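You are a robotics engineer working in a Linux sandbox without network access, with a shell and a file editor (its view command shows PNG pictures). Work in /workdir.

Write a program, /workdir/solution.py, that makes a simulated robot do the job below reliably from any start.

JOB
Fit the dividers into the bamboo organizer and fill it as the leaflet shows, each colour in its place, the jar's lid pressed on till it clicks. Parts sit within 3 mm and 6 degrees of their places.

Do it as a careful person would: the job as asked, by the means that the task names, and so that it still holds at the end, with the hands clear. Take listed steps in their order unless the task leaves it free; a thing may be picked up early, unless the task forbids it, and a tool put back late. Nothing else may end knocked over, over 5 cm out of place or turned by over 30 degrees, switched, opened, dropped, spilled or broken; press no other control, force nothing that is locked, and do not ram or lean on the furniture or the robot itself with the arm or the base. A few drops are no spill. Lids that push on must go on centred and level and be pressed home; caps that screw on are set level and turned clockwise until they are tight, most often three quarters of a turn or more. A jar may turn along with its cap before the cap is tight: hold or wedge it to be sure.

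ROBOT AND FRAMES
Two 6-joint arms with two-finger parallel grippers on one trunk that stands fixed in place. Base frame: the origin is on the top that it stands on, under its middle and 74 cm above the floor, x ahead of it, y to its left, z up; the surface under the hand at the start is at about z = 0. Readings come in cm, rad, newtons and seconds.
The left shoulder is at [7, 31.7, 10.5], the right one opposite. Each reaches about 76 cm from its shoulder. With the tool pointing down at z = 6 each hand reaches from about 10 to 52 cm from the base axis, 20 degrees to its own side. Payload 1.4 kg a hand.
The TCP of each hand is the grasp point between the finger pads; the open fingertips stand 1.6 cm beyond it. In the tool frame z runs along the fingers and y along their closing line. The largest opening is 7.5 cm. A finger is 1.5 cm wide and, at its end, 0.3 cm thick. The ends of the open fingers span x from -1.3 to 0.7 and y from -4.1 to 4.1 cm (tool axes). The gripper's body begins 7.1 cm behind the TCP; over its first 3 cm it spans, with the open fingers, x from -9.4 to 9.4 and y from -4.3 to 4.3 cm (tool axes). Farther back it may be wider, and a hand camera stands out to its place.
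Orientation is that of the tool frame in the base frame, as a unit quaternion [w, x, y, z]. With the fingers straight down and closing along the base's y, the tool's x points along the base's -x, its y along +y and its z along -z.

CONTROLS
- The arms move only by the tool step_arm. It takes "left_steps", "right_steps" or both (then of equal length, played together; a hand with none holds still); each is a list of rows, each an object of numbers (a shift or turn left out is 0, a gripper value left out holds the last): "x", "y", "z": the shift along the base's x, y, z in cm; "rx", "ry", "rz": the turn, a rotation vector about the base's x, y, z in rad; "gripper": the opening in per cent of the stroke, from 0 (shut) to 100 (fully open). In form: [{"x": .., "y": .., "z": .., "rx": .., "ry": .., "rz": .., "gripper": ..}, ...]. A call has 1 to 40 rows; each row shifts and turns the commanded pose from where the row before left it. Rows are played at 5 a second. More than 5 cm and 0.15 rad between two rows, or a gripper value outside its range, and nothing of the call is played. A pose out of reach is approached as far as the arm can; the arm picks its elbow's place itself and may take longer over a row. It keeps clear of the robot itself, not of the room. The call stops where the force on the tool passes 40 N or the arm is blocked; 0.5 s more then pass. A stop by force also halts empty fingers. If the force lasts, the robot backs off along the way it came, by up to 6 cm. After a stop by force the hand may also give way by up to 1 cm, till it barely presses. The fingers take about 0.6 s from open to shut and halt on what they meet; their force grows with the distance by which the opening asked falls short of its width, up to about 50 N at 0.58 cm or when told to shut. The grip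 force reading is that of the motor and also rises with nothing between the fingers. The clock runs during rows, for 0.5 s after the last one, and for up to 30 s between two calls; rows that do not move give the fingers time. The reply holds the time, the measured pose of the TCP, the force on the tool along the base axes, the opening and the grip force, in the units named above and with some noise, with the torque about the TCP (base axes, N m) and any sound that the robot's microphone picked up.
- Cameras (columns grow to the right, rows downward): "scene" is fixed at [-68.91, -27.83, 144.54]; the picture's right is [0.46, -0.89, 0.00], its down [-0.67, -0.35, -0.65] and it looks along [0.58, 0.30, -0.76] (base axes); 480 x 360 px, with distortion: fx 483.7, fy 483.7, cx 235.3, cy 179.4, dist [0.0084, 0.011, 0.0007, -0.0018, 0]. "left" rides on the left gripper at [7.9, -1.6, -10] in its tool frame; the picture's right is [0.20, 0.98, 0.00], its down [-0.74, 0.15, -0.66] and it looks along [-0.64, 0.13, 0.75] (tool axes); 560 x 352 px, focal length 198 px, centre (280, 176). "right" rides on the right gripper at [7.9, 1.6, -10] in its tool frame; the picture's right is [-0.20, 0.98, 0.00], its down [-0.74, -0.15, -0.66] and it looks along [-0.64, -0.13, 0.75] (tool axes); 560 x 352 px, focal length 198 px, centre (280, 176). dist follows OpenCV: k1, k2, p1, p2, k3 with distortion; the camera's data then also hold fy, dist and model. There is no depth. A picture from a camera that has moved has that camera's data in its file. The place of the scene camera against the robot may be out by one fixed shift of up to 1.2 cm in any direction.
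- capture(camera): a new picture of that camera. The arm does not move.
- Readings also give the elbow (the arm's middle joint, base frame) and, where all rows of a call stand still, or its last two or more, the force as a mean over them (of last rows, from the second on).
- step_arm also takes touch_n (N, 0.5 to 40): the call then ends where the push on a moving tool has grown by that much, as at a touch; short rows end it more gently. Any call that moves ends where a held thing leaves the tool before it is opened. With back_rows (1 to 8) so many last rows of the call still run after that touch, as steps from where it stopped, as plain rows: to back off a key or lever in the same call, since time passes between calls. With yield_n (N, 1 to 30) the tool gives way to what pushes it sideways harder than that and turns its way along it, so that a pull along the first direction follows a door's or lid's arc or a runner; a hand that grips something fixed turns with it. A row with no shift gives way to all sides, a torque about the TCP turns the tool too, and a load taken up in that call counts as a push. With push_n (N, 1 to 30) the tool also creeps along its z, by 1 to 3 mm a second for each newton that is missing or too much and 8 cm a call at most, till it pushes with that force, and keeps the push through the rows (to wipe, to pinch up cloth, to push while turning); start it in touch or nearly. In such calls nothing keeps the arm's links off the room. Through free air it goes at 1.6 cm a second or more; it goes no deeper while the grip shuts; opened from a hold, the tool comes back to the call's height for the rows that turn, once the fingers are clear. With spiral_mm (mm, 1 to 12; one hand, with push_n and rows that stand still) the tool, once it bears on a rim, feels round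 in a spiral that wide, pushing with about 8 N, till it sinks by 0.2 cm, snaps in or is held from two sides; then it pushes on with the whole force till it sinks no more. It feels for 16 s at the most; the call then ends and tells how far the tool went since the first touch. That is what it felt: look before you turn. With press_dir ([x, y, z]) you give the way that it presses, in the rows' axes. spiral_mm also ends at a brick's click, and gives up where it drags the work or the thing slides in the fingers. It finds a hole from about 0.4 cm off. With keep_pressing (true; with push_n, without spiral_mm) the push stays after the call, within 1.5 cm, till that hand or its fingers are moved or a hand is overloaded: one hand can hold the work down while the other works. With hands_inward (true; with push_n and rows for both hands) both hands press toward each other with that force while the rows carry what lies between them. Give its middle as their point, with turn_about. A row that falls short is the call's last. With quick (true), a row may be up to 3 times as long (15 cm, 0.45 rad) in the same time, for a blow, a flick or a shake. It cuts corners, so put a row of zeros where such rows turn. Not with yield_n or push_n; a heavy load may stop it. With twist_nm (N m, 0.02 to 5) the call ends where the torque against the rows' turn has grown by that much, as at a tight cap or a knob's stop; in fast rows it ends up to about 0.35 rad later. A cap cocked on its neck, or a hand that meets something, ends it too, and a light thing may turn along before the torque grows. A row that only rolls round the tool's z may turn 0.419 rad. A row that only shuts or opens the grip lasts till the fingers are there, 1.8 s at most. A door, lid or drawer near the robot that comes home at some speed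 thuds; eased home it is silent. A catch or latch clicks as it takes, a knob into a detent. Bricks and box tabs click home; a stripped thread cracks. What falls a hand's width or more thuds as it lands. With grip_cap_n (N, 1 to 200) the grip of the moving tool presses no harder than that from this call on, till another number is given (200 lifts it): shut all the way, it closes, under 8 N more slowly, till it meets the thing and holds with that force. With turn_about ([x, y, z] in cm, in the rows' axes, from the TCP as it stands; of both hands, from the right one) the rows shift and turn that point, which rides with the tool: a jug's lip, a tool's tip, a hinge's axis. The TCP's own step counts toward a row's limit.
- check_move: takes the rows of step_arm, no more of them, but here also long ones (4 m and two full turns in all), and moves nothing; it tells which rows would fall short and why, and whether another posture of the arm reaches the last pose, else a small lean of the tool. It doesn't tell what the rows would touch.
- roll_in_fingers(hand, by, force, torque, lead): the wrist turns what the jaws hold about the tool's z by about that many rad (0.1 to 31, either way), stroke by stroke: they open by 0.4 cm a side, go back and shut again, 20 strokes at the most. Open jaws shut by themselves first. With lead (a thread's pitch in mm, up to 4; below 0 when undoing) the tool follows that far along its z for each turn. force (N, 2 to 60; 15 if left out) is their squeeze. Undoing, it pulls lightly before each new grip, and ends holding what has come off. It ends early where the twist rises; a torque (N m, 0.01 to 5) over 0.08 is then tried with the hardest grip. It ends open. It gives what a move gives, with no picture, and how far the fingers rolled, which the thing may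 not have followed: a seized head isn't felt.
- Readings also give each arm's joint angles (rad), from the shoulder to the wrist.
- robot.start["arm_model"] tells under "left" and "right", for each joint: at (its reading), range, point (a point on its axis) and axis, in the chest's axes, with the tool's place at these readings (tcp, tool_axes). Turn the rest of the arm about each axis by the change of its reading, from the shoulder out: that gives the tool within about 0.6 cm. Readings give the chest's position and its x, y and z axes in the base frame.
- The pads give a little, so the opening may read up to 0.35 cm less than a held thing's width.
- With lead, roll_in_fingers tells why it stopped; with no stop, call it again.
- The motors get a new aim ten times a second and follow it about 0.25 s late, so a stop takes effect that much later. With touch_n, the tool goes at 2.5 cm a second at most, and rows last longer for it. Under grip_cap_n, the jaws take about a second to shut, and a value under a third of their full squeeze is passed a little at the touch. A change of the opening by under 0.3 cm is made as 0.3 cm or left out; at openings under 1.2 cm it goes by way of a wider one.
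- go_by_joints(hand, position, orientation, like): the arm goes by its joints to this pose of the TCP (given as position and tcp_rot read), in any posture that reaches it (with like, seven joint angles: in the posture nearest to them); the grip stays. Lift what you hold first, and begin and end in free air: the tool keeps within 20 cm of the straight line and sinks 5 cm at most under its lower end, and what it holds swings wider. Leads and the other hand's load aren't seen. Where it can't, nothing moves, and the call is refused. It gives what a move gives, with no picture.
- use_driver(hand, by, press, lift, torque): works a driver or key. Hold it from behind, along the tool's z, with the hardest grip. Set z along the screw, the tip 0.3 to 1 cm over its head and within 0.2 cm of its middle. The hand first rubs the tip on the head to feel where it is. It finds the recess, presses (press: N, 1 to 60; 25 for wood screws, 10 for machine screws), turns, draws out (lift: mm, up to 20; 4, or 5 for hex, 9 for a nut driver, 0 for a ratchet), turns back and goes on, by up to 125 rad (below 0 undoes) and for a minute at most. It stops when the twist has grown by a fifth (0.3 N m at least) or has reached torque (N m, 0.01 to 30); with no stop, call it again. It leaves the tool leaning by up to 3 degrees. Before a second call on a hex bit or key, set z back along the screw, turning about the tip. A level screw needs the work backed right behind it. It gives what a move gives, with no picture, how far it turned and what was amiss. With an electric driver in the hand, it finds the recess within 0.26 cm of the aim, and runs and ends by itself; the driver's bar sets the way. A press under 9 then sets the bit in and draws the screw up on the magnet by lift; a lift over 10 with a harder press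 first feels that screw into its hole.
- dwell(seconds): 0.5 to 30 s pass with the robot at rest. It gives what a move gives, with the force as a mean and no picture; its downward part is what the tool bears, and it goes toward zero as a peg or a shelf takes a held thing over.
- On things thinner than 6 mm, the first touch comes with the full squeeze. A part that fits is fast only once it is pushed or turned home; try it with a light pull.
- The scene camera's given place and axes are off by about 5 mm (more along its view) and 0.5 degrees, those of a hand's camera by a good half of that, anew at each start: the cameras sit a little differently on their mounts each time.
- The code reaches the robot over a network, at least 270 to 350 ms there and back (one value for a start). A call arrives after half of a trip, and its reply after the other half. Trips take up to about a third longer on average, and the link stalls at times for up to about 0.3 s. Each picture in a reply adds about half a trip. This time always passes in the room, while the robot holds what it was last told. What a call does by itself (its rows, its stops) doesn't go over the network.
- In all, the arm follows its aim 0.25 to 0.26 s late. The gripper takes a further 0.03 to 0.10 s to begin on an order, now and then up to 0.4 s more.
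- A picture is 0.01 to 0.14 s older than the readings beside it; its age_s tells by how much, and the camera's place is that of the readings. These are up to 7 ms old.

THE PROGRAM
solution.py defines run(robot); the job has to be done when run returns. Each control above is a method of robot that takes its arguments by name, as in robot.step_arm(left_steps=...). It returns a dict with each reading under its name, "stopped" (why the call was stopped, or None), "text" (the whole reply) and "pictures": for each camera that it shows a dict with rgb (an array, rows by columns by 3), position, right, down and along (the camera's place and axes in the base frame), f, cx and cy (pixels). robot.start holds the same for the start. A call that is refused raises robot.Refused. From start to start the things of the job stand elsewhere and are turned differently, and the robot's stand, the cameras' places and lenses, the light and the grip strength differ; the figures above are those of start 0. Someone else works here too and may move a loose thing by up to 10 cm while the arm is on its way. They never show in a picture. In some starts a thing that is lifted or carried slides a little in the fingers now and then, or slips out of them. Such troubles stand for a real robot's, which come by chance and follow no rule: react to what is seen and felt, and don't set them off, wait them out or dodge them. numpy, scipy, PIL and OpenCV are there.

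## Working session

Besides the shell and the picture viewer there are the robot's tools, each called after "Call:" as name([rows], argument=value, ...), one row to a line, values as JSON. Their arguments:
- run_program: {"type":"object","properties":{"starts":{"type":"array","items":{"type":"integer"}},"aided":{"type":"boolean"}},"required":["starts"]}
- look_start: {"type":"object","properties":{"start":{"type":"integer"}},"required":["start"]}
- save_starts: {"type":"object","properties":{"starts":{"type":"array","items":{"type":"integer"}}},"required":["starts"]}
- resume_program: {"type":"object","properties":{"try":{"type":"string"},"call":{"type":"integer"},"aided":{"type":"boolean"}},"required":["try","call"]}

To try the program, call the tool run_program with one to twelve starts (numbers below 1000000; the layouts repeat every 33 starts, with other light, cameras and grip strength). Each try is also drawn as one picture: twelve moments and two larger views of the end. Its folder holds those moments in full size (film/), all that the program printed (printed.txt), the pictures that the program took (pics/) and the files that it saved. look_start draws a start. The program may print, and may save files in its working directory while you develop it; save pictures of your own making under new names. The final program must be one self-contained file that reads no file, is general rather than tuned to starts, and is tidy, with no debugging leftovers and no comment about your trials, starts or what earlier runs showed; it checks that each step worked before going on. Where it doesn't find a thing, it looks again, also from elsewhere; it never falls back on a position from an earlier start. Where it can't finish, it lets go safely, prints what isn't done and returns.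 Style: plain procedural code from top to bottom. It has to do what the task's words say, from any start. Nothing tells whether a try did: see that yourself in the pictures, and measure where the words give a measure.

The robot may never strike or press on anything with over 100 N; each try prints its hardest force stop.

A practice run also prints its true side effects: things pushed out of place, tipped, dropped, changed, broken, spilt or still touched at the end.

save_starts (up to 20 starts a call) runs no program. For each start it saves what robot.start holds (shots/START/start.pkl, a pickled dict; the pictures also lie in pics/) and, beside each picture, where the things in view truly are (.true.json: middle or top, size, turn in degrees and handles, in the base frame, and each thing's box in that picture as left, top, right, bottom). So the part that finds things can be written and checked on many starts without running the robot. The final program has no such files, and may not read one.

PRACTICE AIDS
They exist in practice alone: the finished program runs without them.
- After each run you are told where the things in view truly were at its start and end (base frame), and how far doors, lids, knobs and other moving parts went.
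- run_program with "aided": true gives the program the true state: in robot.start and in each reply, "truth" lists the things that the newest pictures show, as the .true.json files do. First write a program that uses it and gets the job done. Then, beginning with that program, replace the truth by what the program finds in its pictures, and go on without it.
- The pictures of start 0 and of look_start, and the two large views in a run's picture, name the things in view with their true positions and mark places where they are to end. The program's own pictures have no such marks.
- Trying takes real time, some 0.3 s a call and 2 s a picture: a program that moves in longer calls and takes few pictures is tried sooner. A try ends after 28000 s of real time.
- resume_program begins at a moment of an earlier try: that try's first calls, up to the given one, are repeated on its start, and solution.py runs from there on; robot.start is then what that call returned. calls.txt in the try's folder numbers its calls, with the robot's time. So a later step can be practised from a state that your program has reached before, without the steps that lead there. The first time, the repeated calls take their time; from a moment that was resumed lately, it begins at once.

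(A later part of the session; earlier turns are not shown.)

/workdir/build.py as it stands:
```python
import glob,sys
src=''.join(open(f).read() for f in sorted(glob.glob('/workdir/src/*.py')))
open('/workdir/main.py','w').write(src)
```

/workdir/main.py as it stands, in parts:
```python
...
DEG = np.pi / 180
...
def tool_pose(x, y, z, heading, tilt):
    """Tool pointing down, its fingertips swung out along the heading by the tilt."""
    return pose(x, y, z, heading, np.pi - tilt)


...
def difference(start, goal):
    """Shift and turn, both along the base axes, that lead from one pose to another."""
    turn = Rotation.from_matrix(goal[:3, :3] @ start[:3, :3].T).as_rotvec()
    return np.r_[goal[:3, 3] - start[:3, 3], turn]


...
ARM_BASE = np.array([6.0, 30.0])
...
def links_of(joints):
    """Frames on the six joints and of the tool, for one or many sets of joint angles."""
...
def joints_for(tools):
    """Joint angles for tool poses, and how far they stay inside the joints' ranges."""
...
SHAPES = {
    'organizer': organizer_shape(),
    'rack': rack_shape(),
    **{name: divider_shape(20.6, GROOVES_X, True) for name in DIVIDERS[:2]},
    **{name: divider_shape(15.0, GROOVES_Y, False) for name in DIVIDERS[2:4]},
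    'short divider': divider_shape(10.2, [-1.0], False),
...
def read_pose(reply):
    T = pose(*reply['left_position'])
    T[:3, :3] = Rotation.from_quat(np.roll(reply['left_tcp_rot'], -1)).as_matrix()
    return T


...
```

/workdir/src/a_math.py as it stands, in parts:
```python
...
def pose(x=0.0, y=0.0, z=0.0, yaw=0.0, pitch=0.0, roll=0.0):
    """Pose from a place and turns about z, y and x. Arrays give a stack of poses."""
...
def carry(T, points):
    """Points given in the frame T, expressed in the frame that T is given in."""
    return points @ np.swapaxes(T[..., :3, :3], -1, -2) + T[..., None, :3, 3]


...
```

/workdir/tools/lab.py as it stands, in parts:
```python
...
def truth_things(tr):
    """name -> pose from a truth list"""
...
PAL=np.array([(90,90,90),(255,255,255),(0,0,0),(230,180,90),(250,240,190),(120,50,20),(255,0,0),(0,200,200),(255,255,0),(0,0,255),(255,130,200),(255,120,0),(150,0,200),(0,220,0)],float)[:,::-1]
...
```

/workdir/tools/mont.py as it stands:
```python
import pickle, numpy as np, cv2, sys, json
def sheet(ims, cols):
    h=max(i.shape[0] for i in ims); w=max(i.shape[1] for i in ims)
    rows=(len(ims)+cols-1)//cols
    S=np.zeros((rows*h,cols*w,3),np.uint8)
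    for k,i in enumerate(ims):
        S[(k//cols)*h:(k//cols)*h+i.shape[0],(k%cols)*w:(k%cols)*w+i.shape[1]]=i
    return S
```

```bash
cd /workdir; cat solution.py; cat tools/cal6.py; ls start0/pics; cat shots/0/*.true.json 2>/dev/null | head -c 3000; ls shots/0
```

```text
import sys; sys.path.insert(0,'/workdir/tools')
from dev import *
def run(robot):
    D=Dev(robot); D.log.append(dict(tag='start',start=robot.start))
    T={t['name']:t for t in robot.start['truth']}
    o=np.array(T['bamboo organizer']['centre'][:2]); b=np.array([6,30.])
    ao=np.degrees(np.arctan2(*(o-b)[::-1]))
    def pol(r,az,z,dy,tilt,v,w):
        p=np.r_[b+r*np.array([np.cos(np.radians(az)),np.sin(np.radians(az))]),z]
        D.go(p,tool(az+dy,tilt),say=False,v=v,w=w)
        for k in range(4):
            D.snap('org'); c=D.log[-1]['pic']
            print(k,D.r['t'],D.r['left_joint angles'],c['position'],c['age_s'])
            if k>0: D.r=robot.dwell(seconds=0.5)
    for v,w in ((3.5,0.14),(1.5,0.06)):
        pol(30,ao,15,0,10,v,w); pol(48,ao,14,0,20,v,w); pol(40,ao,16,0,10,v,w); pol(48,ao,13,0,20,v,w); pol(30,ao+10,15,0,10,v,w); pol(44,ao,13,-20,30,v,w)
    D.log.append(D.log[-1]); D.save()
from lab import *
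from scipy.optimize import least_squares
# silhouette points of both fingers in 33 pictures, then a joint fit of polylines and mounts
def rings(p):
    z0,z1,z2,n0,n1,n2,f0,f1,f2,t0,t1,t2,i2,zf=p
    return [(z0,(f0,n0),0,t0),(z1,(f1,n1),0,t1),(z2,(f2,n2),i2,t2)],zf
def lines(p,side,op):
    (a,b,c),zf=rings(p); Y=lambda y:side*(op/2+y)
    outer=np.array([[r[1][1],Y(r[3]),r[0]] for r in (a,b,c)]); inner=np.array([[a[1][1],Y(0),a[0]]]+[[r[1][0],Y(r[2]),r[0]] for r in (a,b,c)])
    return np.vstack([outer[::-1],inner])
p0=np.array([1.5,-0.9,-5.6,0.7,0.7,0.7,-0.1,-1.6,-7,0.25,0.9,2.6,0.2,0]); D=[]
for n in range(33):
    s=pickle.load(open(f'/workdir/shots/{n}/start.pkl','rb')); pic=s['pictures']['left']; g=cv2.GaussianBlur(pic['rgb'].astype(np.float32).mean(2),(0,0),0.7)
    mt=inverse(read_pose(s))@camera_pose(pic); ref=np.median(g[215:235,180:190]); pts=[]
    for side,cx in((-1,200),(1,355)):
        pp=[]
        lab=cv2.connectedComponents(cv2.morphologyEx((g<ref*1.25+8).astype(np.uint8),cv2.MORPH_OPEN,np.ones((3,3))))[1]; m=lab==lab[230,cx]
        for y in range(125,215 if side<0 else 235,2):
            xs=np.flatnonzero(m[y,cx-70:cx+70])+cx-70
            if len(xs)<3 or len(xs)!=xs[-1]-xs[0]+1: continue
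            for x,sg in((xs[0],-1),(xs[-1],1)):
                d=sg*np.gradient(g[y,x-5:x+6]); k=1+d[1:-1].argmax()
                if d[k]>8: pp.append((x-5+k+0.5*(d[k+1]-d[k-1])/(2*d[k]-d[k-1]-d[k+1]+1e-6),y))
        pts.append(np.array(pp))
    if min(map(len,pts))>35: D.append((mt,s['left_opening'],pts,n))
print(len(D))
v=SimpleNamespace(focal=197.5,centre=np.array([279.5,175.5]))
def dist(P,L):
    a,b=L[:-1],L[1:]; t=np.clip(((P[:,None]-a)*(b-a)).sum(-1)/((b-a)**2).sum(-1),0,1); d=P[:,None]-a-t[...,None]*(b-a); k=norm(d).argmin(1); d=d[np.arange(len(P)),k]; e=(b-a)[k]
    return norm(d)*np.sign(d[:,0]*e[:,1]-d[:,1]*e[:,0])
FS=4
def rob(r): return np.sign(r)*np.sqrt(np.log1p((r/FS)**2))*FS*0.6
def one(p,m,d):
    C=inverse(d[0]@from_twist(m)); return np.concatenate([rob(dist(P,project(v,carry(C,lines(p,s,7.5))))) for s,P in zip((-1,1),d[2])]+[m[:3]/0.25,m[3:]/(0.35*DEG)])
from scipy.linalg import block_diag
sp=np.hstack([np.ones((sum(len(one(p0,np.zeros(6),d)) for d in D),14)),block_diag(*[np.ones((len(one(p0,np.zeros(6),d)),6)) for d in D])]); sp=np.vstack([sp,np.eye(14,sp.shape[1])])
sg=np.array([.1,1,1,.05,.1,.1,.5,1,1,.3,1,1,.3,1])
f=lambda x:np.concatenate([one(x[:14],x[14+6*i:20+6*i],d) for i,d in enumerate(D)]+[(x[:14]-p0)/sg])
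x=np.r_[p0,np.zeros(6*len(D))]
for FS in (5,2,0.7): x=least_squares(f,x,jac_sparsity=sp,max_nfev=25,x_scale='jac').x
print(x[:14],np.median(np.abs(f(x)))); m=x[14:].reshape(-1,6); print(m.mean(0),m.std(0),[(d[3],(d[0][:3,:3]@k[:3]).round(2)) for d,k in zip(D,m) if d[3] in(1,4,13,19,21)])

ims=[]
for i,d in list(enumerate(D))[::2][:9]:
    im=cv2.resize(pickle.load(open(f'/workdir/shots/{d[3]}/start.pkl','rb'))['pictures']['left']['rgb'][...,::-1],None,fx=2,fy=2)
    for s,P in zip((-1,1),d[2]):
        L=project(v,carry(inverse(d[0]@from_twist(m[i])),lines(x[:14],s,7.5))); cv2.polylines(im,[((L*2+.5)*16).astype(np.int32)],False,(0,255,0),1,cv2.LINE_AA,4)
        for p in P: cv2.circle(im,tuple((p*2+.5).round().astype(int)),1,(0,0,255),-1)
    ims.append(im[240:520,260:860])
cv2.imwrite('/workdir/v/a.png',sheet(ims,3))
000_left.json
000_left.png
000_right.json
000_right.png
000_scene.json
000_scene.png
pics
start.pkl
```

View /workdir/start0/pics/000_scene.png

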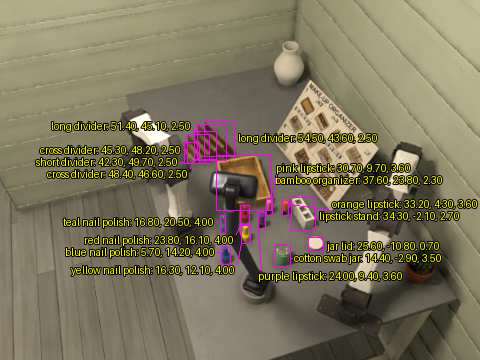

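```bash
cd /workdir; export OMP_NUM_THREADS=1 OPENBLAS_NUM_THREADS=1; ls shots/0/pics; cat >> tools/lab.py <<'EOF'
LEAF={0:(55.8,7.7,-35),1:(56.7,5.4,-31),2:(48.6,-13.9,-104),3:(54.7,-13.3,-93),4:(57.4,-11.3,-98),5:(55,-20,-84),6:(57.4,6.9,-52),7:(46.5,3.1,-53),8:(57.8,-15.4,-81),9:(61.6,18.8,-61),10:(61.6,-6.5,-95),11:(59.1,19.6,-42),12:(46.8,12.6,-40),13:(46.2,3.9,-41),14:(47.3,-12.3,-98),15:(44.9,4.8,-50),16:(54.2,-12.6,-103),17:(63,18.8,-52),18:(62.1,18.3,-40),19:(52.2,-15.1,-80),20:(51.4,9.2,-43),21:(60.1,23.5,-44),22:(45,-19,-69),23:(56.5,7.9,-59),24:(58.2,9.8,-27),25:(60.5,9.8,-63),26:(52.6,12.1,-33),27:(56.8,9,-55),28:(48.9,10.6,-45),29:(58.2,19.1,-34),30:(53.6,10.9,-49),31:(50.7,5.9,-53),32:(58.7,12.5,-49)}
def layout(n):
    import glob,json
    tr=[]
    for f in sorted(glob.glob(f'/workdir/shots/{n}/pics/*.true.json'),key=lambda f:'scene' not in f):
        j=json.load(open(f)); j=j if isinstance(j,list) else j.get('things',j)
        for t in j:
            if not any(t['name']==u['name'] and t.get('centre')==u.get('centre') for u in tr): tr.append(t)
    T=truth_things(tr); x,y,a=LEAF[n]; T['leaflet']=pose(x,y,0,a*DEG)
    return pickle.load(open(f'/workdir/shots/{n}/start.pkl','rb')),T
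def topview(T,k=3.4,extra=(),label=''):
    im=np.full((int(105*k),int(110*k),3),70,np.uint8); P=lambda p:np.stack([(65-p[...,1])*k,(92-p[...,0])*k],-1)
    for r in (45,55,65): cv2.circle(im,tuple(P(ARM_BASE).astype(int)),int(r*k),(100,100,100),1)
    cv2.circle(im,tuple(P(ARM_BASE).astype(int)),int(5*k),(0,0,0),-1); cv2.circle(im,tuple(P(np.zeros(2)).astype(int)),int(6*k),(0,0,0),-1)
    for n,X in T.items():
        m=SHAPES[n]; cv2.fillConvexPoly(im,cv2.convexHull(P(carry(X,m.corners)).astype(np.int32)),tuple(PAL[m.colours[-1]]) if n!='leaflet' else (160,160,160))
    for n in ('organizer','rack'):
        if n in T: q=P(carry(T[n],np.array([[0,0,0],[-9.,0,0]]))).astype(int); cv2.arrowedLine(im,tuple(q[0]),tuple(q[1]),(0,0,255),1,tipLength=.3)
    for pts,c in extra: cv2.polylines(im,[P(np.array(pts)).astype(np.int32)],True,c,1)
    cv2.putText(im,label,(4,18),0,.6,(255,255,255),2); return im
EOF
cat > /tmp/t.py <<'EOF'
import sys; sys.path.insert(0,'/workdir/tools')
from lab import *
ims=[]
for n in range(33):
    s,T=layout(n); p=np.array(s['right_position'][:2])
    ims.append(topview(T,2.6,[(p+np.array([[9,5],[9,-5],[-9,-5],[-9,5]]),(0,255,255))],str(n)))
    miss=[k for k in SHAPES if k not in T and 'finger' not in k]
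    if miss: print(n,miss)
cv2.imwrite('/workdir/v/a.png',sheet(ims,7))
EOF
python3 /tmp/t.py
```

```text
000_left.json
000_left.png
000_left.true.json
000_right.json
000_right.png
000_right.true.json
000_scene.json
000_scene.png
000_scene.true.json
4 ['rack', 'first long divider', 'second long divider', 'first cross divider', 'second cross divider', 'short divider', 'teal polish', 'yellow polish']
10 ['rack', 'first long divider', 'second long divider', 'first cross divider', 'second cross divider', 'short divider', 'yellow polish', 'blue polish']
13 ['red polish']
14 ['rack', 'first long divider', 'second long divider', 'first cross divider', 'second cross divider', 'short divider', 'yellow polish', 'blue polish']
19 ['yellow polish']
```

View /workdir/v/a.png

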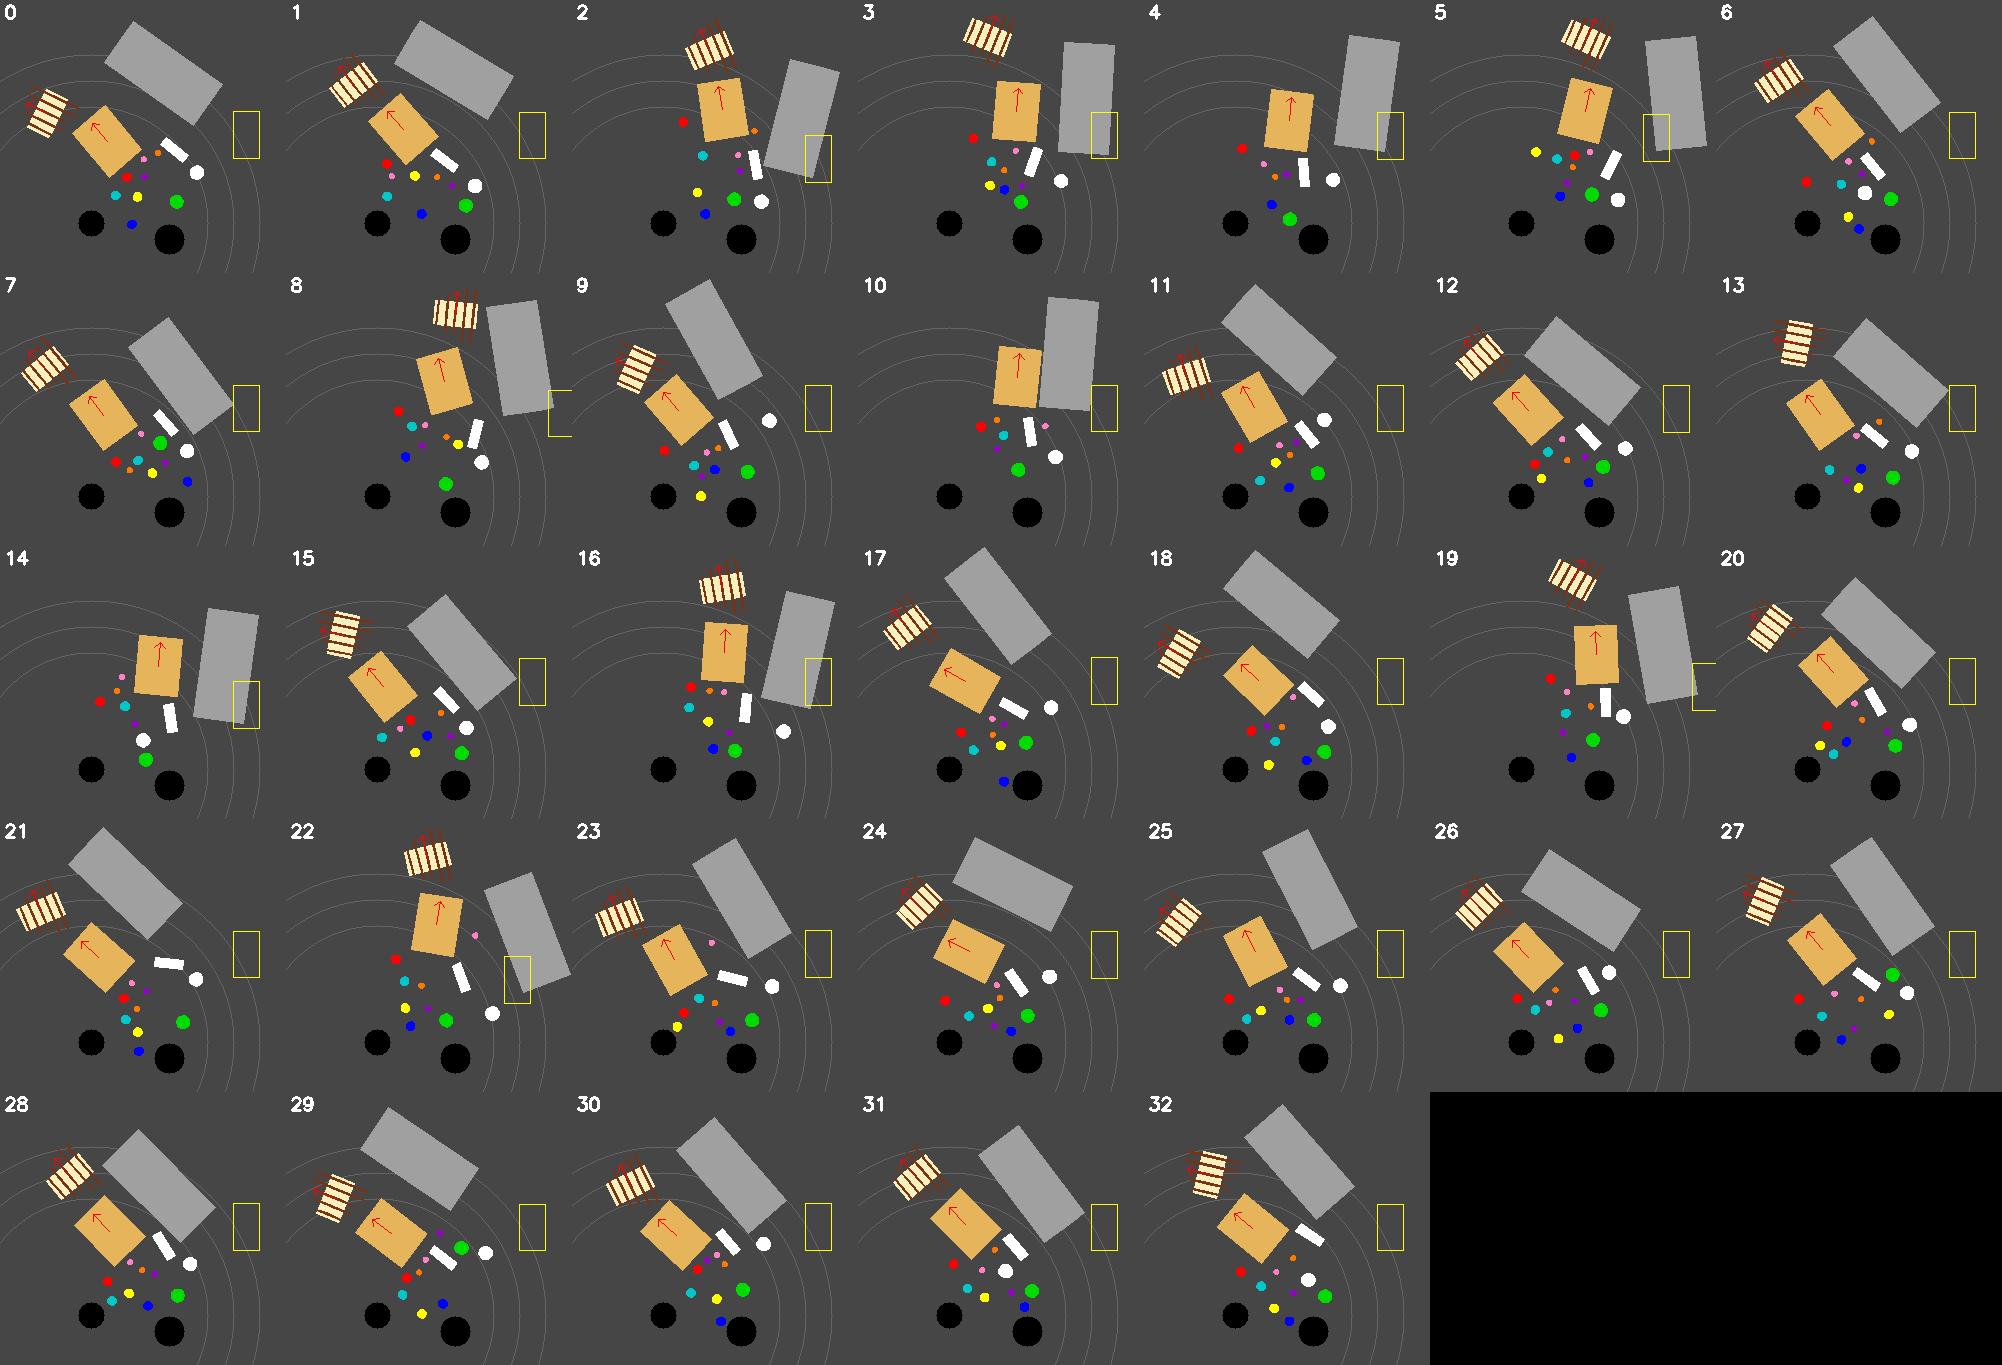

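```bash
cd /workdir; df -h /workdir | tail -1; cat tools/dev.py | head -30; cat > solution.py <<'EOF'
import sys,pickle; sys.path.insert(0,'/workdir')
from main import *
def run(robot):
    cmd=read_pose(robot.start); log=[(cmd,robot.start['left_joint angles'],cmd,'start',0,None)]; q=joints_for(cmd)[0]; rng=np.random.default_rng(1)
    def go(q1,n,tag,rest=0):
        nonlocal q,cmd
        rows=[]
        for s in np.arange(1,n+1)/n:
            T=links_of(q+(q1-q)*s)[-1]; rows.append(dict(zip(('x','y','z','rx','ry','rz'),map(float,difference(cmd,T))))); cmd=T
        q=q1; r=robot.step_arm(left_steps=rows+[{}]*rest)
        log.append((cmd,r['left_joint angles'],read_pose(r),tag,r['t'],r['left_contact_force']+r['left_torque']))
        if r['stopped'] or 'reach' in r['text']: print(tag,r['text'])
    for (r,z,t,h) in ((30,15,10,0),(42,13,20,40)):
        q0=joints_for(tool_pose(6+r*np.cos(.3),30+r*np.sin(.3),z,.3+h*DEG,t*DEG))[0]
        go(q0,20,'far'); go(q0,1,'wait'); go(q0,5,'wait')
        for k in range(2):
            for s in (1,-1):
                for i in range(8): go(q+s*0.25*DEG*np.array([1,-1,1,1,1,1]),1,'ramp')
        for i in range(30):
            go(q0+rng.normal(size=6)*1.0*DEG,1+i%3,'rand')
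            if i%5==0: go(q,3,'wait')
    pickle.dump(log,open('log.pkl','wb'))
EOF
python3 build.py
```

```text
/dev/vda        252G  2.6G   79G   4% /
import numpy as np, pickle
from kin import *
class Dev:
    def __init__(s,robot,hand='left'):
        s.robot=robot; s.hand=hand; s.r=robot.start; s.arm=Arm(robot.start,hand); s.log=[]
    def pose(s): return np.array(s.r[s.hand+'_position']),qR(s.r[s.hand+'_tcp_rot'])
    def q(s): return np.array(s.r[s.hand+'_joint angles'])[J]
    def step(s,rows,**k):
        s.r=s.robot.step_arm(**{s.hand+'_steps':rows},**k)
        if s.r['stopped'] or 'out of reach' in s.r['text']: print('!!',s.r['stopped'],[l for l in s.r['text'].split('\n') if 'reach' in l])
        return s.r
    def go(s,p,R,g=None,v=3,w=0.12,say=True,**k):
        p=np.array(p,float)
        q,e=s.arm.ik(p,R,s.q(),0.01)
        if e>0.05: print('unreachable',p,e); return False
        p0,R0=s.pose()
        dp=p-p0; dr=lg(R@R0.T)
        n=int(max(1,np.ceil(np.linalg.norm(dp)/v),np.ceil(np.linalg.norm(dr)/w)))
        row=dict(x=dp[0]/n,y=dp[1]/n,z=dp[2]/n,rx=dr[0]/n,ry=dr[1]/n,rz=dr[2]/n)
        if g is not None: row['gripper']=g
        s.step([row]*n+[{}],**k)
        p1,R1=s.pose()
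        if say: print('go',p.round(1),'err',(p1-p).round(2),np.degrees(lg(R1@R.T)).round(2),s.r[s.hand+'_contact_force'])
        return True
    def snap(s,tag='',cam=None):
        c=s.robot.capture(camera=cam or s.hand)
        s.log.append(dict(tag=tag,pic=c['pictures'][cam or s.hand],truth=c.get('truth'),r={k:v for k,v in s.r.items() if k not in('pictures','text')}))
        return c
    def save(s): pickle.dump(s.log,open('log.pkl','wb'))
```

Call:
run_program(starts=[0,1,4], aided=true)

```text
start 0: the program ran to its end; ended at 173 s after 142 calls; force stops 0; side effects: none; picture: runs/009_start0/film.png
truly, at the start (base frame, cm): bamboo organizer middle [37.6, 23.8, 2.3], turned -140.0 degrees; long divider middle [54.5, 43.6, 2.5], turned -116.0 degrees; long divider middle [51.4, 45.1, 2.5], turned -116.0 degrees; cross divider middle [48.4, 46.6, 2.5], turned -116.0 degrees; cross divider middle [45.3, 48.2, 2.5], turned -116.0 degrees; short divider middle [42.3, 49.7, 2.5], turned -116.0 degrees; red nail polish middle [23.8, 16.1, 4.0], turned -125.0 degrees; teal nail polish middle [16.8, 20.5, 4.0], turned -149.0 degrees; yellow nail polish middle [16.3, 12.1, 4.0], turned -99.0 degrees; blue nail polish middle [5.7, 14.2, 4.0], turned -109.0 degrees; lipstick stand middle [34.3, -2.1, 2.7], turned -130.0 degrees; pink lipstick middle [30.7, 9.7, 3.6], turned -105.0 degrees; orange lipstick middle [33.2, 4.3, 3.6], turned -163.0 degrees; purple lipstick middle [24.0, 9.4, 3.6], turned -108.0 degrees; cotton swab jar middle [14.4, -2.9, 3.5], turned -101.0 degrees; jar lid middle [25.6, -10.8, 0.7], turned -157.0 degrees
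truly, at the end (base frame, cm): bamboo organizer middle [37.6, 23.8, 2.3], turned -140.0 degrees; long divider middle [54.5, 43.6, 2.5], turned -116.0 degrees; long divider middle [51.4, 45.1, 2.5], turned -116.0 degrees; cross divider middle [48.4, 46.6, 2.5], turned -116.0 degrees; cross divider middle [45.3, 48.2, 2.5], turned -116.0 degrees; short divider middle [42.3, 49.7, 2.5], turned -116.0 degrees; red nail polish middle [23.8, 16.1, 4.0], turned -125.0 degrees; teal nail polish middle [16.8, 20.5, 4.0], turned -149.0 degrees; yellow nail polish middle [16.3, 12.1, 4.0], turned -99.0 degrees; blue nail polish middle [5.7, 14.2, 4.0], turned -109.0 degrees; lipstick stand middle [34.3, -2.1, 2.7], turned -130.0 degrees; pink lipstick middle [30.7, 9.7, 3.6], turned -105.0 degrees; orange lipstick middle [33.2, 4.3, 3.6], turned -163.0 degrees; purple lipstick middle [24.0, 9.4, 3.6], turned -108.0 degrees; cotton swab jar middle [14.4, -2.9, 3.5], turned -101.0 degrees; jar lid middle [25.6, -10.8, 0.7], turned -157.0 degrees

start 1: the program ran to its end; ended at 168 s after 142 calls; force stops 0; side effects: none; picture: runs/009_start1/film.png
truly, at the start (base frame, cm): bamboo organizer middle [42.3, 19.9, 2.3], turned -139.0 degrees; long divider middle [63.4, 33.6, 2.5], turned -142.0 degrees; long divider middle [61.4, 36.3, 2.5], turned -142.0 degrees; cross divider middle [59.3, 39.0, 2.5], turned -142.0 degrees; cross divider middle [57.2, 41.7, 2.5], turned -142.0 degrees; short divider middle [55.1, 44.4, 2.5], turned -142.0 degrees; red nail polish middle [29.0, 26.2, 4.0], turned -131.0 degrees; teal nail polish middle [16.4, 26.1, 4.0], turned -149.0 degrees; yellow nail polish middle [24.4, 15.4, 4.0], turned -133.0 degrees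; blue nail polish middle [9.7, 12.8, 4.0], turned -122.0 degrees; lipstick stand middle [30.3, 3.9, 2.7], turned -127.0 degrees; pink lipstick middle [24.2, 24.3, 3.6], turned -144.0 degrees; orange lipstick middle [23.8, 6.8, 3.6], turned -145.0 degrees; purple lipstick middle [20.6, 1.1, 3.6], turned -165.0 degrees; cotton swab jar middle [12.9, -4.2, 3.5], turned -142.0 degrees; jar lid middle [20.4, -7.7, 0.7], turned -127.0 degrees
truly, at the end (base frame, cm): bamboo organizer middle [42.3, 19.9, 2.3], turned -139.0 degrees; long divider middle [63.4, 33.6, 2.5], turned -142.0 degrees; long divider middle [61.4, 36.3, 2.5], turned -142.0 degrees; cross divider middle [59.3, 39.0, 2.5], turned -142.0 degrees; cross divider middle [57.2, 41.7, 2.5], turned -142.0 degrees; short divider middle [55.1, 44.4, 2.5], turned -142.0 degrees; red nail polish middle [29.0, 26.2, 4.0], turned -131.0 degrees; teal nail polish middle [16.4, 26.1, 4.0], turned -149.0 degrees; yellow nail polish middle [24.4, 15.4, 4.0], turned -133.0 degrees; blue nail polish middle [9.7, 12.8, 4.0], turned -122.0 degrees; lipstick stand middle [30.3, 3.9, 2.7], turned -127.0 degrees; pink lipstick middle [24.2, 24.3, 3.6], turned -144.0 degrees; orange lipstick middle [23.8, 6.8, 3.6], turned -145.0 degrees; purple lipstick middle [20.6, 1.1, 3.6], turned -165.0 degrees; cotton swab jar middle [12.9, -4.2, 3.5], turned -142.0 degrees; jar lid middle [20.4, -7.7, 0.7], turned -127.0 degrees

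start 4: the program ran to its end; ended at 182 s after 142 calls; force stops 0; side effects: none; picture: runs/009_start4/film.png
truly, at the start (base frame, cm): bamboo organizer middle [45.5, 9.2, 2.3], turned 173.0 degrees; long divider middle [73.6, -1.6, 2.5], turned 175.0 degrees; long divider middle [73.9, 1.8, 2.5], turned 175.0 degrees; cross divider middle [74.1, 5.1, 2.5], turned 175.0 degrees; cross divider middle [74.4, 8.5, 2.5], turned 175.0 degrees; short divider middle [74.7, 11.9, 2.5], turned 175.0 degrees; red nail polish middle [34.9, 27.2, 4.0], turned 178.0 degrees; blue nail polish middle [13.3, 15.8, 4.0], turned -178.0 degrees; lipstick stand middle [25.7, 3.4, 2.7], turned -176.0 degrees; pink lipstick middle [28.9, 18.9, 3.6], turned -158.0 degrees; orange lipstick middle [23.9, 14.5, 3.6], turned 167.0 degrees; purple lipstick middle [24.9, 10.2, 3.6], turned 179.0 degrees; cotton swab jar middle [7.6, 8.9, 3.5], turned -158.0 degrees; jar lid middle [22.8, -7.7, 0.7], turned -164.0 degrees; leaflet middle [54.9, -19.4, 13.3], turned 172.0 degrees; divider rack middle [74.1, 5.1, 0.9], turned 175.0 degrees
truly, at the end (base frame, cm): bamboo organizer middle [45.5, 9.2, 2.3], turned 173.0 degrees; long divider middle [73.6, -1.6, 2.5], turned 175.0 degrees; long divider middle [73.9, 1.8, 2.5], turned 175.0 degrees; cross divider middle [74.1, 5.1, 2.5], turned 175.0 degrees; cross divider middle [74.4, 8.5, 2.5], turned 175.0 degrees; short divider middle [74.7, 11.9, 2.5], turned 175.0 degrees; red nail polish middle [34.9, 27.2, 4.0], turned 178.0 degrees; teal nail polish middle [28.5, 25.1, 4.0], turned -154.0 degrees; yellow nail polish middle [20.5, 23.9, 4.0], turned -143.0 degrees; blue nail polish middle [13.3, 15.8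, 4.0], turned -178.0 degrees; lipstick stand middle [25.7, 3.4, 2.7], turned -176.0 degrees; pink lipstick middle [28.9, 18.9, 3.6], turned -158.0 degrees; orange lipstick middle [23.9, 14.5, 3.6], turned 167.0 degrees; purple lipstick middle [24.9, 10.2, 3.6], turned 179.0 degrees; cotton swab jar middle [7.6, 8.9, 3.5], turned -158.0 degrees; jar lid middle [22.8, -7.7, 0.7], turned -164.0 degrees
```

```bash
cd /workdir; export OMP_NUM_THREADS=1 OPENBLAS_NUM_THREADS=1; python3 -c "import matplotlib; print(matplotlib.__version__)"; cat > /tmp/t.py <<'EOF'
import sys; sys.path.insert(0,'/workdir/tools')
from lab import *
rows=[]
for st in (0,1,4):
    L=pickle.load(open(f'/workdir/runs/009_start{st}/log.pkl','rb'))[1:]
    c=np.array([joints_for(l[0])[0] for l in L])/DEG; q=np.array([joints_for(l[2])[0] for l in L])/DEG
    ims=[]
    for j in range(6):
        im=np.full((130,1420,3),255,np.uint8); n=len(L)//2
        ref=np.r_[[c[0,j]]*n,[c[n,j]]*n]
        for g in (-2,-1,0,1,2): cv2.line(im,(0,65-20*g),(1420,65-20*g),(220,220,220),1)
        for v,col in ((c,(255,0,0)),(q,(0,0,255))):
            cv2.polylines(im,[np.c_[np.arange(len(L))*10,65-20*(v[:,j]-ref)].astype(np.int32)],False,col,1,cv2.LINE_AA)
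        ims.append(im)
    rows.append(np.vstack(ims))
cv2.imwrite('/workdir/v/a.png',np.vstack([rows[0],rows[2]]))
EOF
python3 /tmp/t.py
```

```text
Traceback (most recent call last):
  File "<string>", line 1, in <module>
    import matplotlib; print(matplotlib.__version__)
    ^^^^^^^^^^^^^^^^^
ModuleNotFoundError: No module named 'matplotlib'
```

View /workdir/v/a.png

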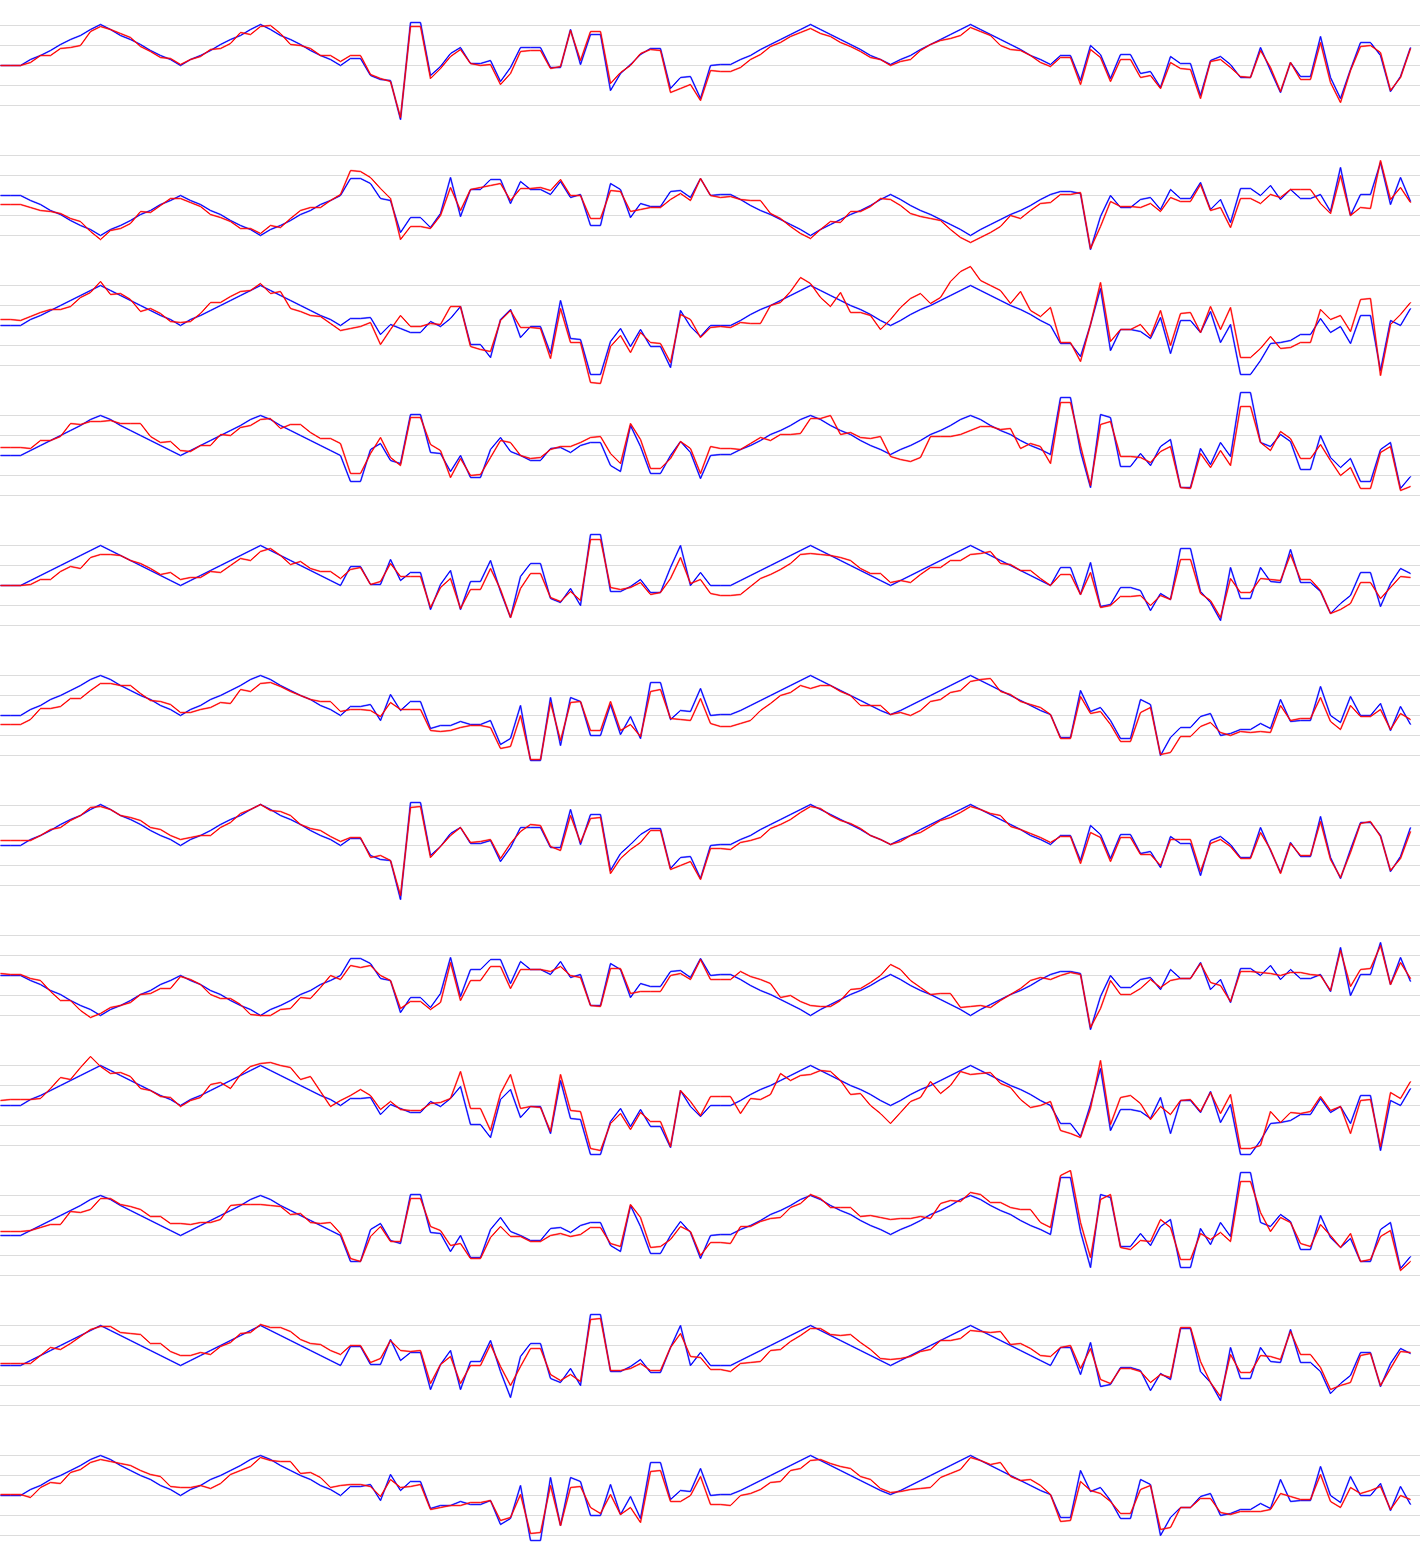

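```bash
cd /workdir; export OMP_NUM_THREADS=1 OPENBLAS_NUM_THREADS=1; cat > /tmp/t.py <<'EOF'
import sys; sys.path.insert(0,'/workdir/tools')
from lab import *
for st in (0,1,4):
    L=pickle.load(open(f'/workdir/runs/009_start{st}/log.pkl','rb'))[1:]
    E=np.array([difference(l[0],l[2]) for l in L])*[1,1,1,57.3,57.3,57.3]; C=np.array([difference(a[0],b[0]) for a,b in zip(L,L[1:])])*[1,1,1,57.3,57.3,57.3]; tag=np.array([l[3] for l in L[1:]])
    print(st,'err mean',E.mean(0),'std',E.std(0))
    for t in ('wait','ramp','rand'): print(t,'step',np.sqrt((C[tag==t]**2).mean(0)),'change of error',np.diff(E,axis=0)[tag==t].std(0))
    if st==0:
        for k in range(0,20): print(L[k+1][3],C[k],E[k+1],np.array(L[k+1][5])[:3])
EOF
python3 /tmp/t.py; sed -n 1,6p runs/009_start0/calls.txt | cut -c1-300
```

```text
0 err mean [-0.05  0.02  0.02 -0.1  -0.01 -0.14] std [0.11 0.08 0.1  0.23 0.25 0.23]
wait step [0. 0. 0. 0. 0. 0.] change of error [0.01 0.02 0.01 0.04 0.04 0.05]
ramp step [0.17 0.15 0.03 0.13 0.26 0.04] change of error [0.08 0.06 0.09 0.16 0.2  0.19]
rand step [0.68 0.8  0.8  1.52 1.9  1.63] change of error [0.15 0.13 0.17 0.41 0.43 0.32]
wait [ 0.  0.  0. -0.  0.  0.] [-0.29 -0.05  0.12  0.01  0.15 -0.45] [-1.  -0.4 -0.1]
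wait [0. 0. 0. 0. 0. 0.] [-0.28 -0.05  0.12  0.01  0.15 -0.45] [-0.4 -0.6 -0.4]
ramp [-0.19 -0.14  0.01  0.12  0.3   0.04] [-0.13 -0.01  0.1  -0.12 -0.15 -0.38] [1.  0.4 0.2]
ramp [-0.19 -0.14  0.01  0.12  0.3   0.04] [-0.14 -0.08  0.07 -0.22  0.02 -0.17] [ 1.4  0.1 -0.1]
ramp [-0.19 -0.13  0.01  0.13  0.3   0.04] [-0.02  0.04  0.02 -0.36 -0.17 -0.21] [1.  0.6 0.3]
ramp [-0.19 -0.13  0.01  0.13  0.29  0.04] [ 0.11  0.08  0.07 -0.15 -0.29 -0.44] [1.9 0.5 0.4]
ramp [-0.19 -0.13  0.01  0.13  0.29  0.04] [-0.04  0.11  0.12 -0.28 -0.01 -0.12] [-1.1 -0.4 -0.1]
ramp [-0.19 -0.13  0.01  0.14  0.29  0.03] [ 0.02  0.13 -0.03 -0.56 -0.09 -0.27] [ 0.5 -0.4  0.7]
ramp [-0.19 -0.13  0.01  0.14  0.29  0.03] [ 0.07 -0.01  0.08 -0.23 -0.31 -0.49] [ 1.8 -0.2  0.2]
ramp [-0.19 -0.13  0.02  0.14  0.29  0.03] [ 0.07 -0.05  0.02 -0.28 -0.47 -0.4 ] [ 0.8  1.3 -0.1]
ramp [ 0.19  0.13 -0.02 -0.14 -0.29 -0.03] [ 0.09 -0.06  0.11 -0.13 -0.29 -0.26] [-0.9 -0.5 -0.8]
ramp [ 0.19  0.13 -0.01 -0.14 -0.29 -0.03] [-0.06 -0.05  0.04 -0.   -0.01 -0.11] [-0.1 -0.3  0. ]
ramp [ 0.19  0.13 -0.01 -0.14 -0.29 -0.03] [-0.12 -0.11  0.08 -0.09  0.13  0.13] [0.1 0.2 0.6]
ramp [ 0.19  0.13 -0.01 -0.13 -0.29 -0.04] [-0.11  0.02  0.06 -0.07  0.41  0.15] [-1.2  0.3 -1.7]
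ramp [ 0.19  0.13 -0.01 -0.13 -0.29 -0.04] [-0.11  0.03  0.03  0.04  0.12  0.06] [-0.5 -0.1  1.1]
ramp [ 0.19  0.13 -0.01 -0.13 -0.3  -0.04] [-0.09  0.04 -0.01 -0.04  0.15  0.32] [ 0.5 -0.1  0.9]
ramp [ 0.19  0.14 -0.01 -0.12 -0.3  -0.04] [-0.14  0.01  0.01  0.2   0.46  0.25] [-1.2 -0.7 -0.1]
ramp [ 0.19  0.14 -0.01 -0.12 -0.3  -0.04] [-0.17  0.    0.02  0.17  0.28  0.15] [-2.2 -0.8 -0.4]
ramp [-0.19 -0.14  0.01  0.12  0.3   0.04] [ 0.04  0.05  0.09  0.22 -0.23 -0.11] [0.4 0.4 0.4]
ramp [-0.19 -0.14  0.01  0.12  0.3   0.04] [-0.02  0.01  0.02 -0.09 -0.09 -0.15] [1.8 0.8 0.5]
1 err mean [-0.02  0.   -0.03 -0.1   0.01 -0.11] std [0.08 0.08 0.09 0.28 0.25 0.21]
wait step [0. 0. 0. 0. 0. 0.] change of error [0.01 0.02 0.01 0.05 0.06 0.04]
ramp step [0.17 0.15 0.03 0.13 0.26 0.04] change of error [0.07 0.04 0.08 0.2  0.17 0.19]
rand step [0.68 0.8  0.8  1.52 1.9  1.63] change of error [0.12 0.13 0.15 0.46 0.45 0.35]
4 err mean [-0.05  0.03 -0.02  0.05  0.08 -0.05] std [0.11 0.09 0.11 0.23 0.24 0.23]
wait step [0. 0. 0. 0. 0. 0.] change of error [0.02 0.02 0.03 0.05 0.08 0.1 ]
ramp step [0.17 0.15 0.03 0.13 0.26 0.04] change of error [0.09 0.05 0.08 0.15 0.2  0.17]
rand step [0.68 0.8  0.8  1.52 1.9  1.63] change of error [0.14 0.13 0.16 0.41 0.42 0.38]
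1 4.7 s step_arm
2 5.7 s step_arm
3 7.5 s step_arm
4 8.6 s step_arm
5 9.6 s step_arm
6 10.6 s step_arm
```

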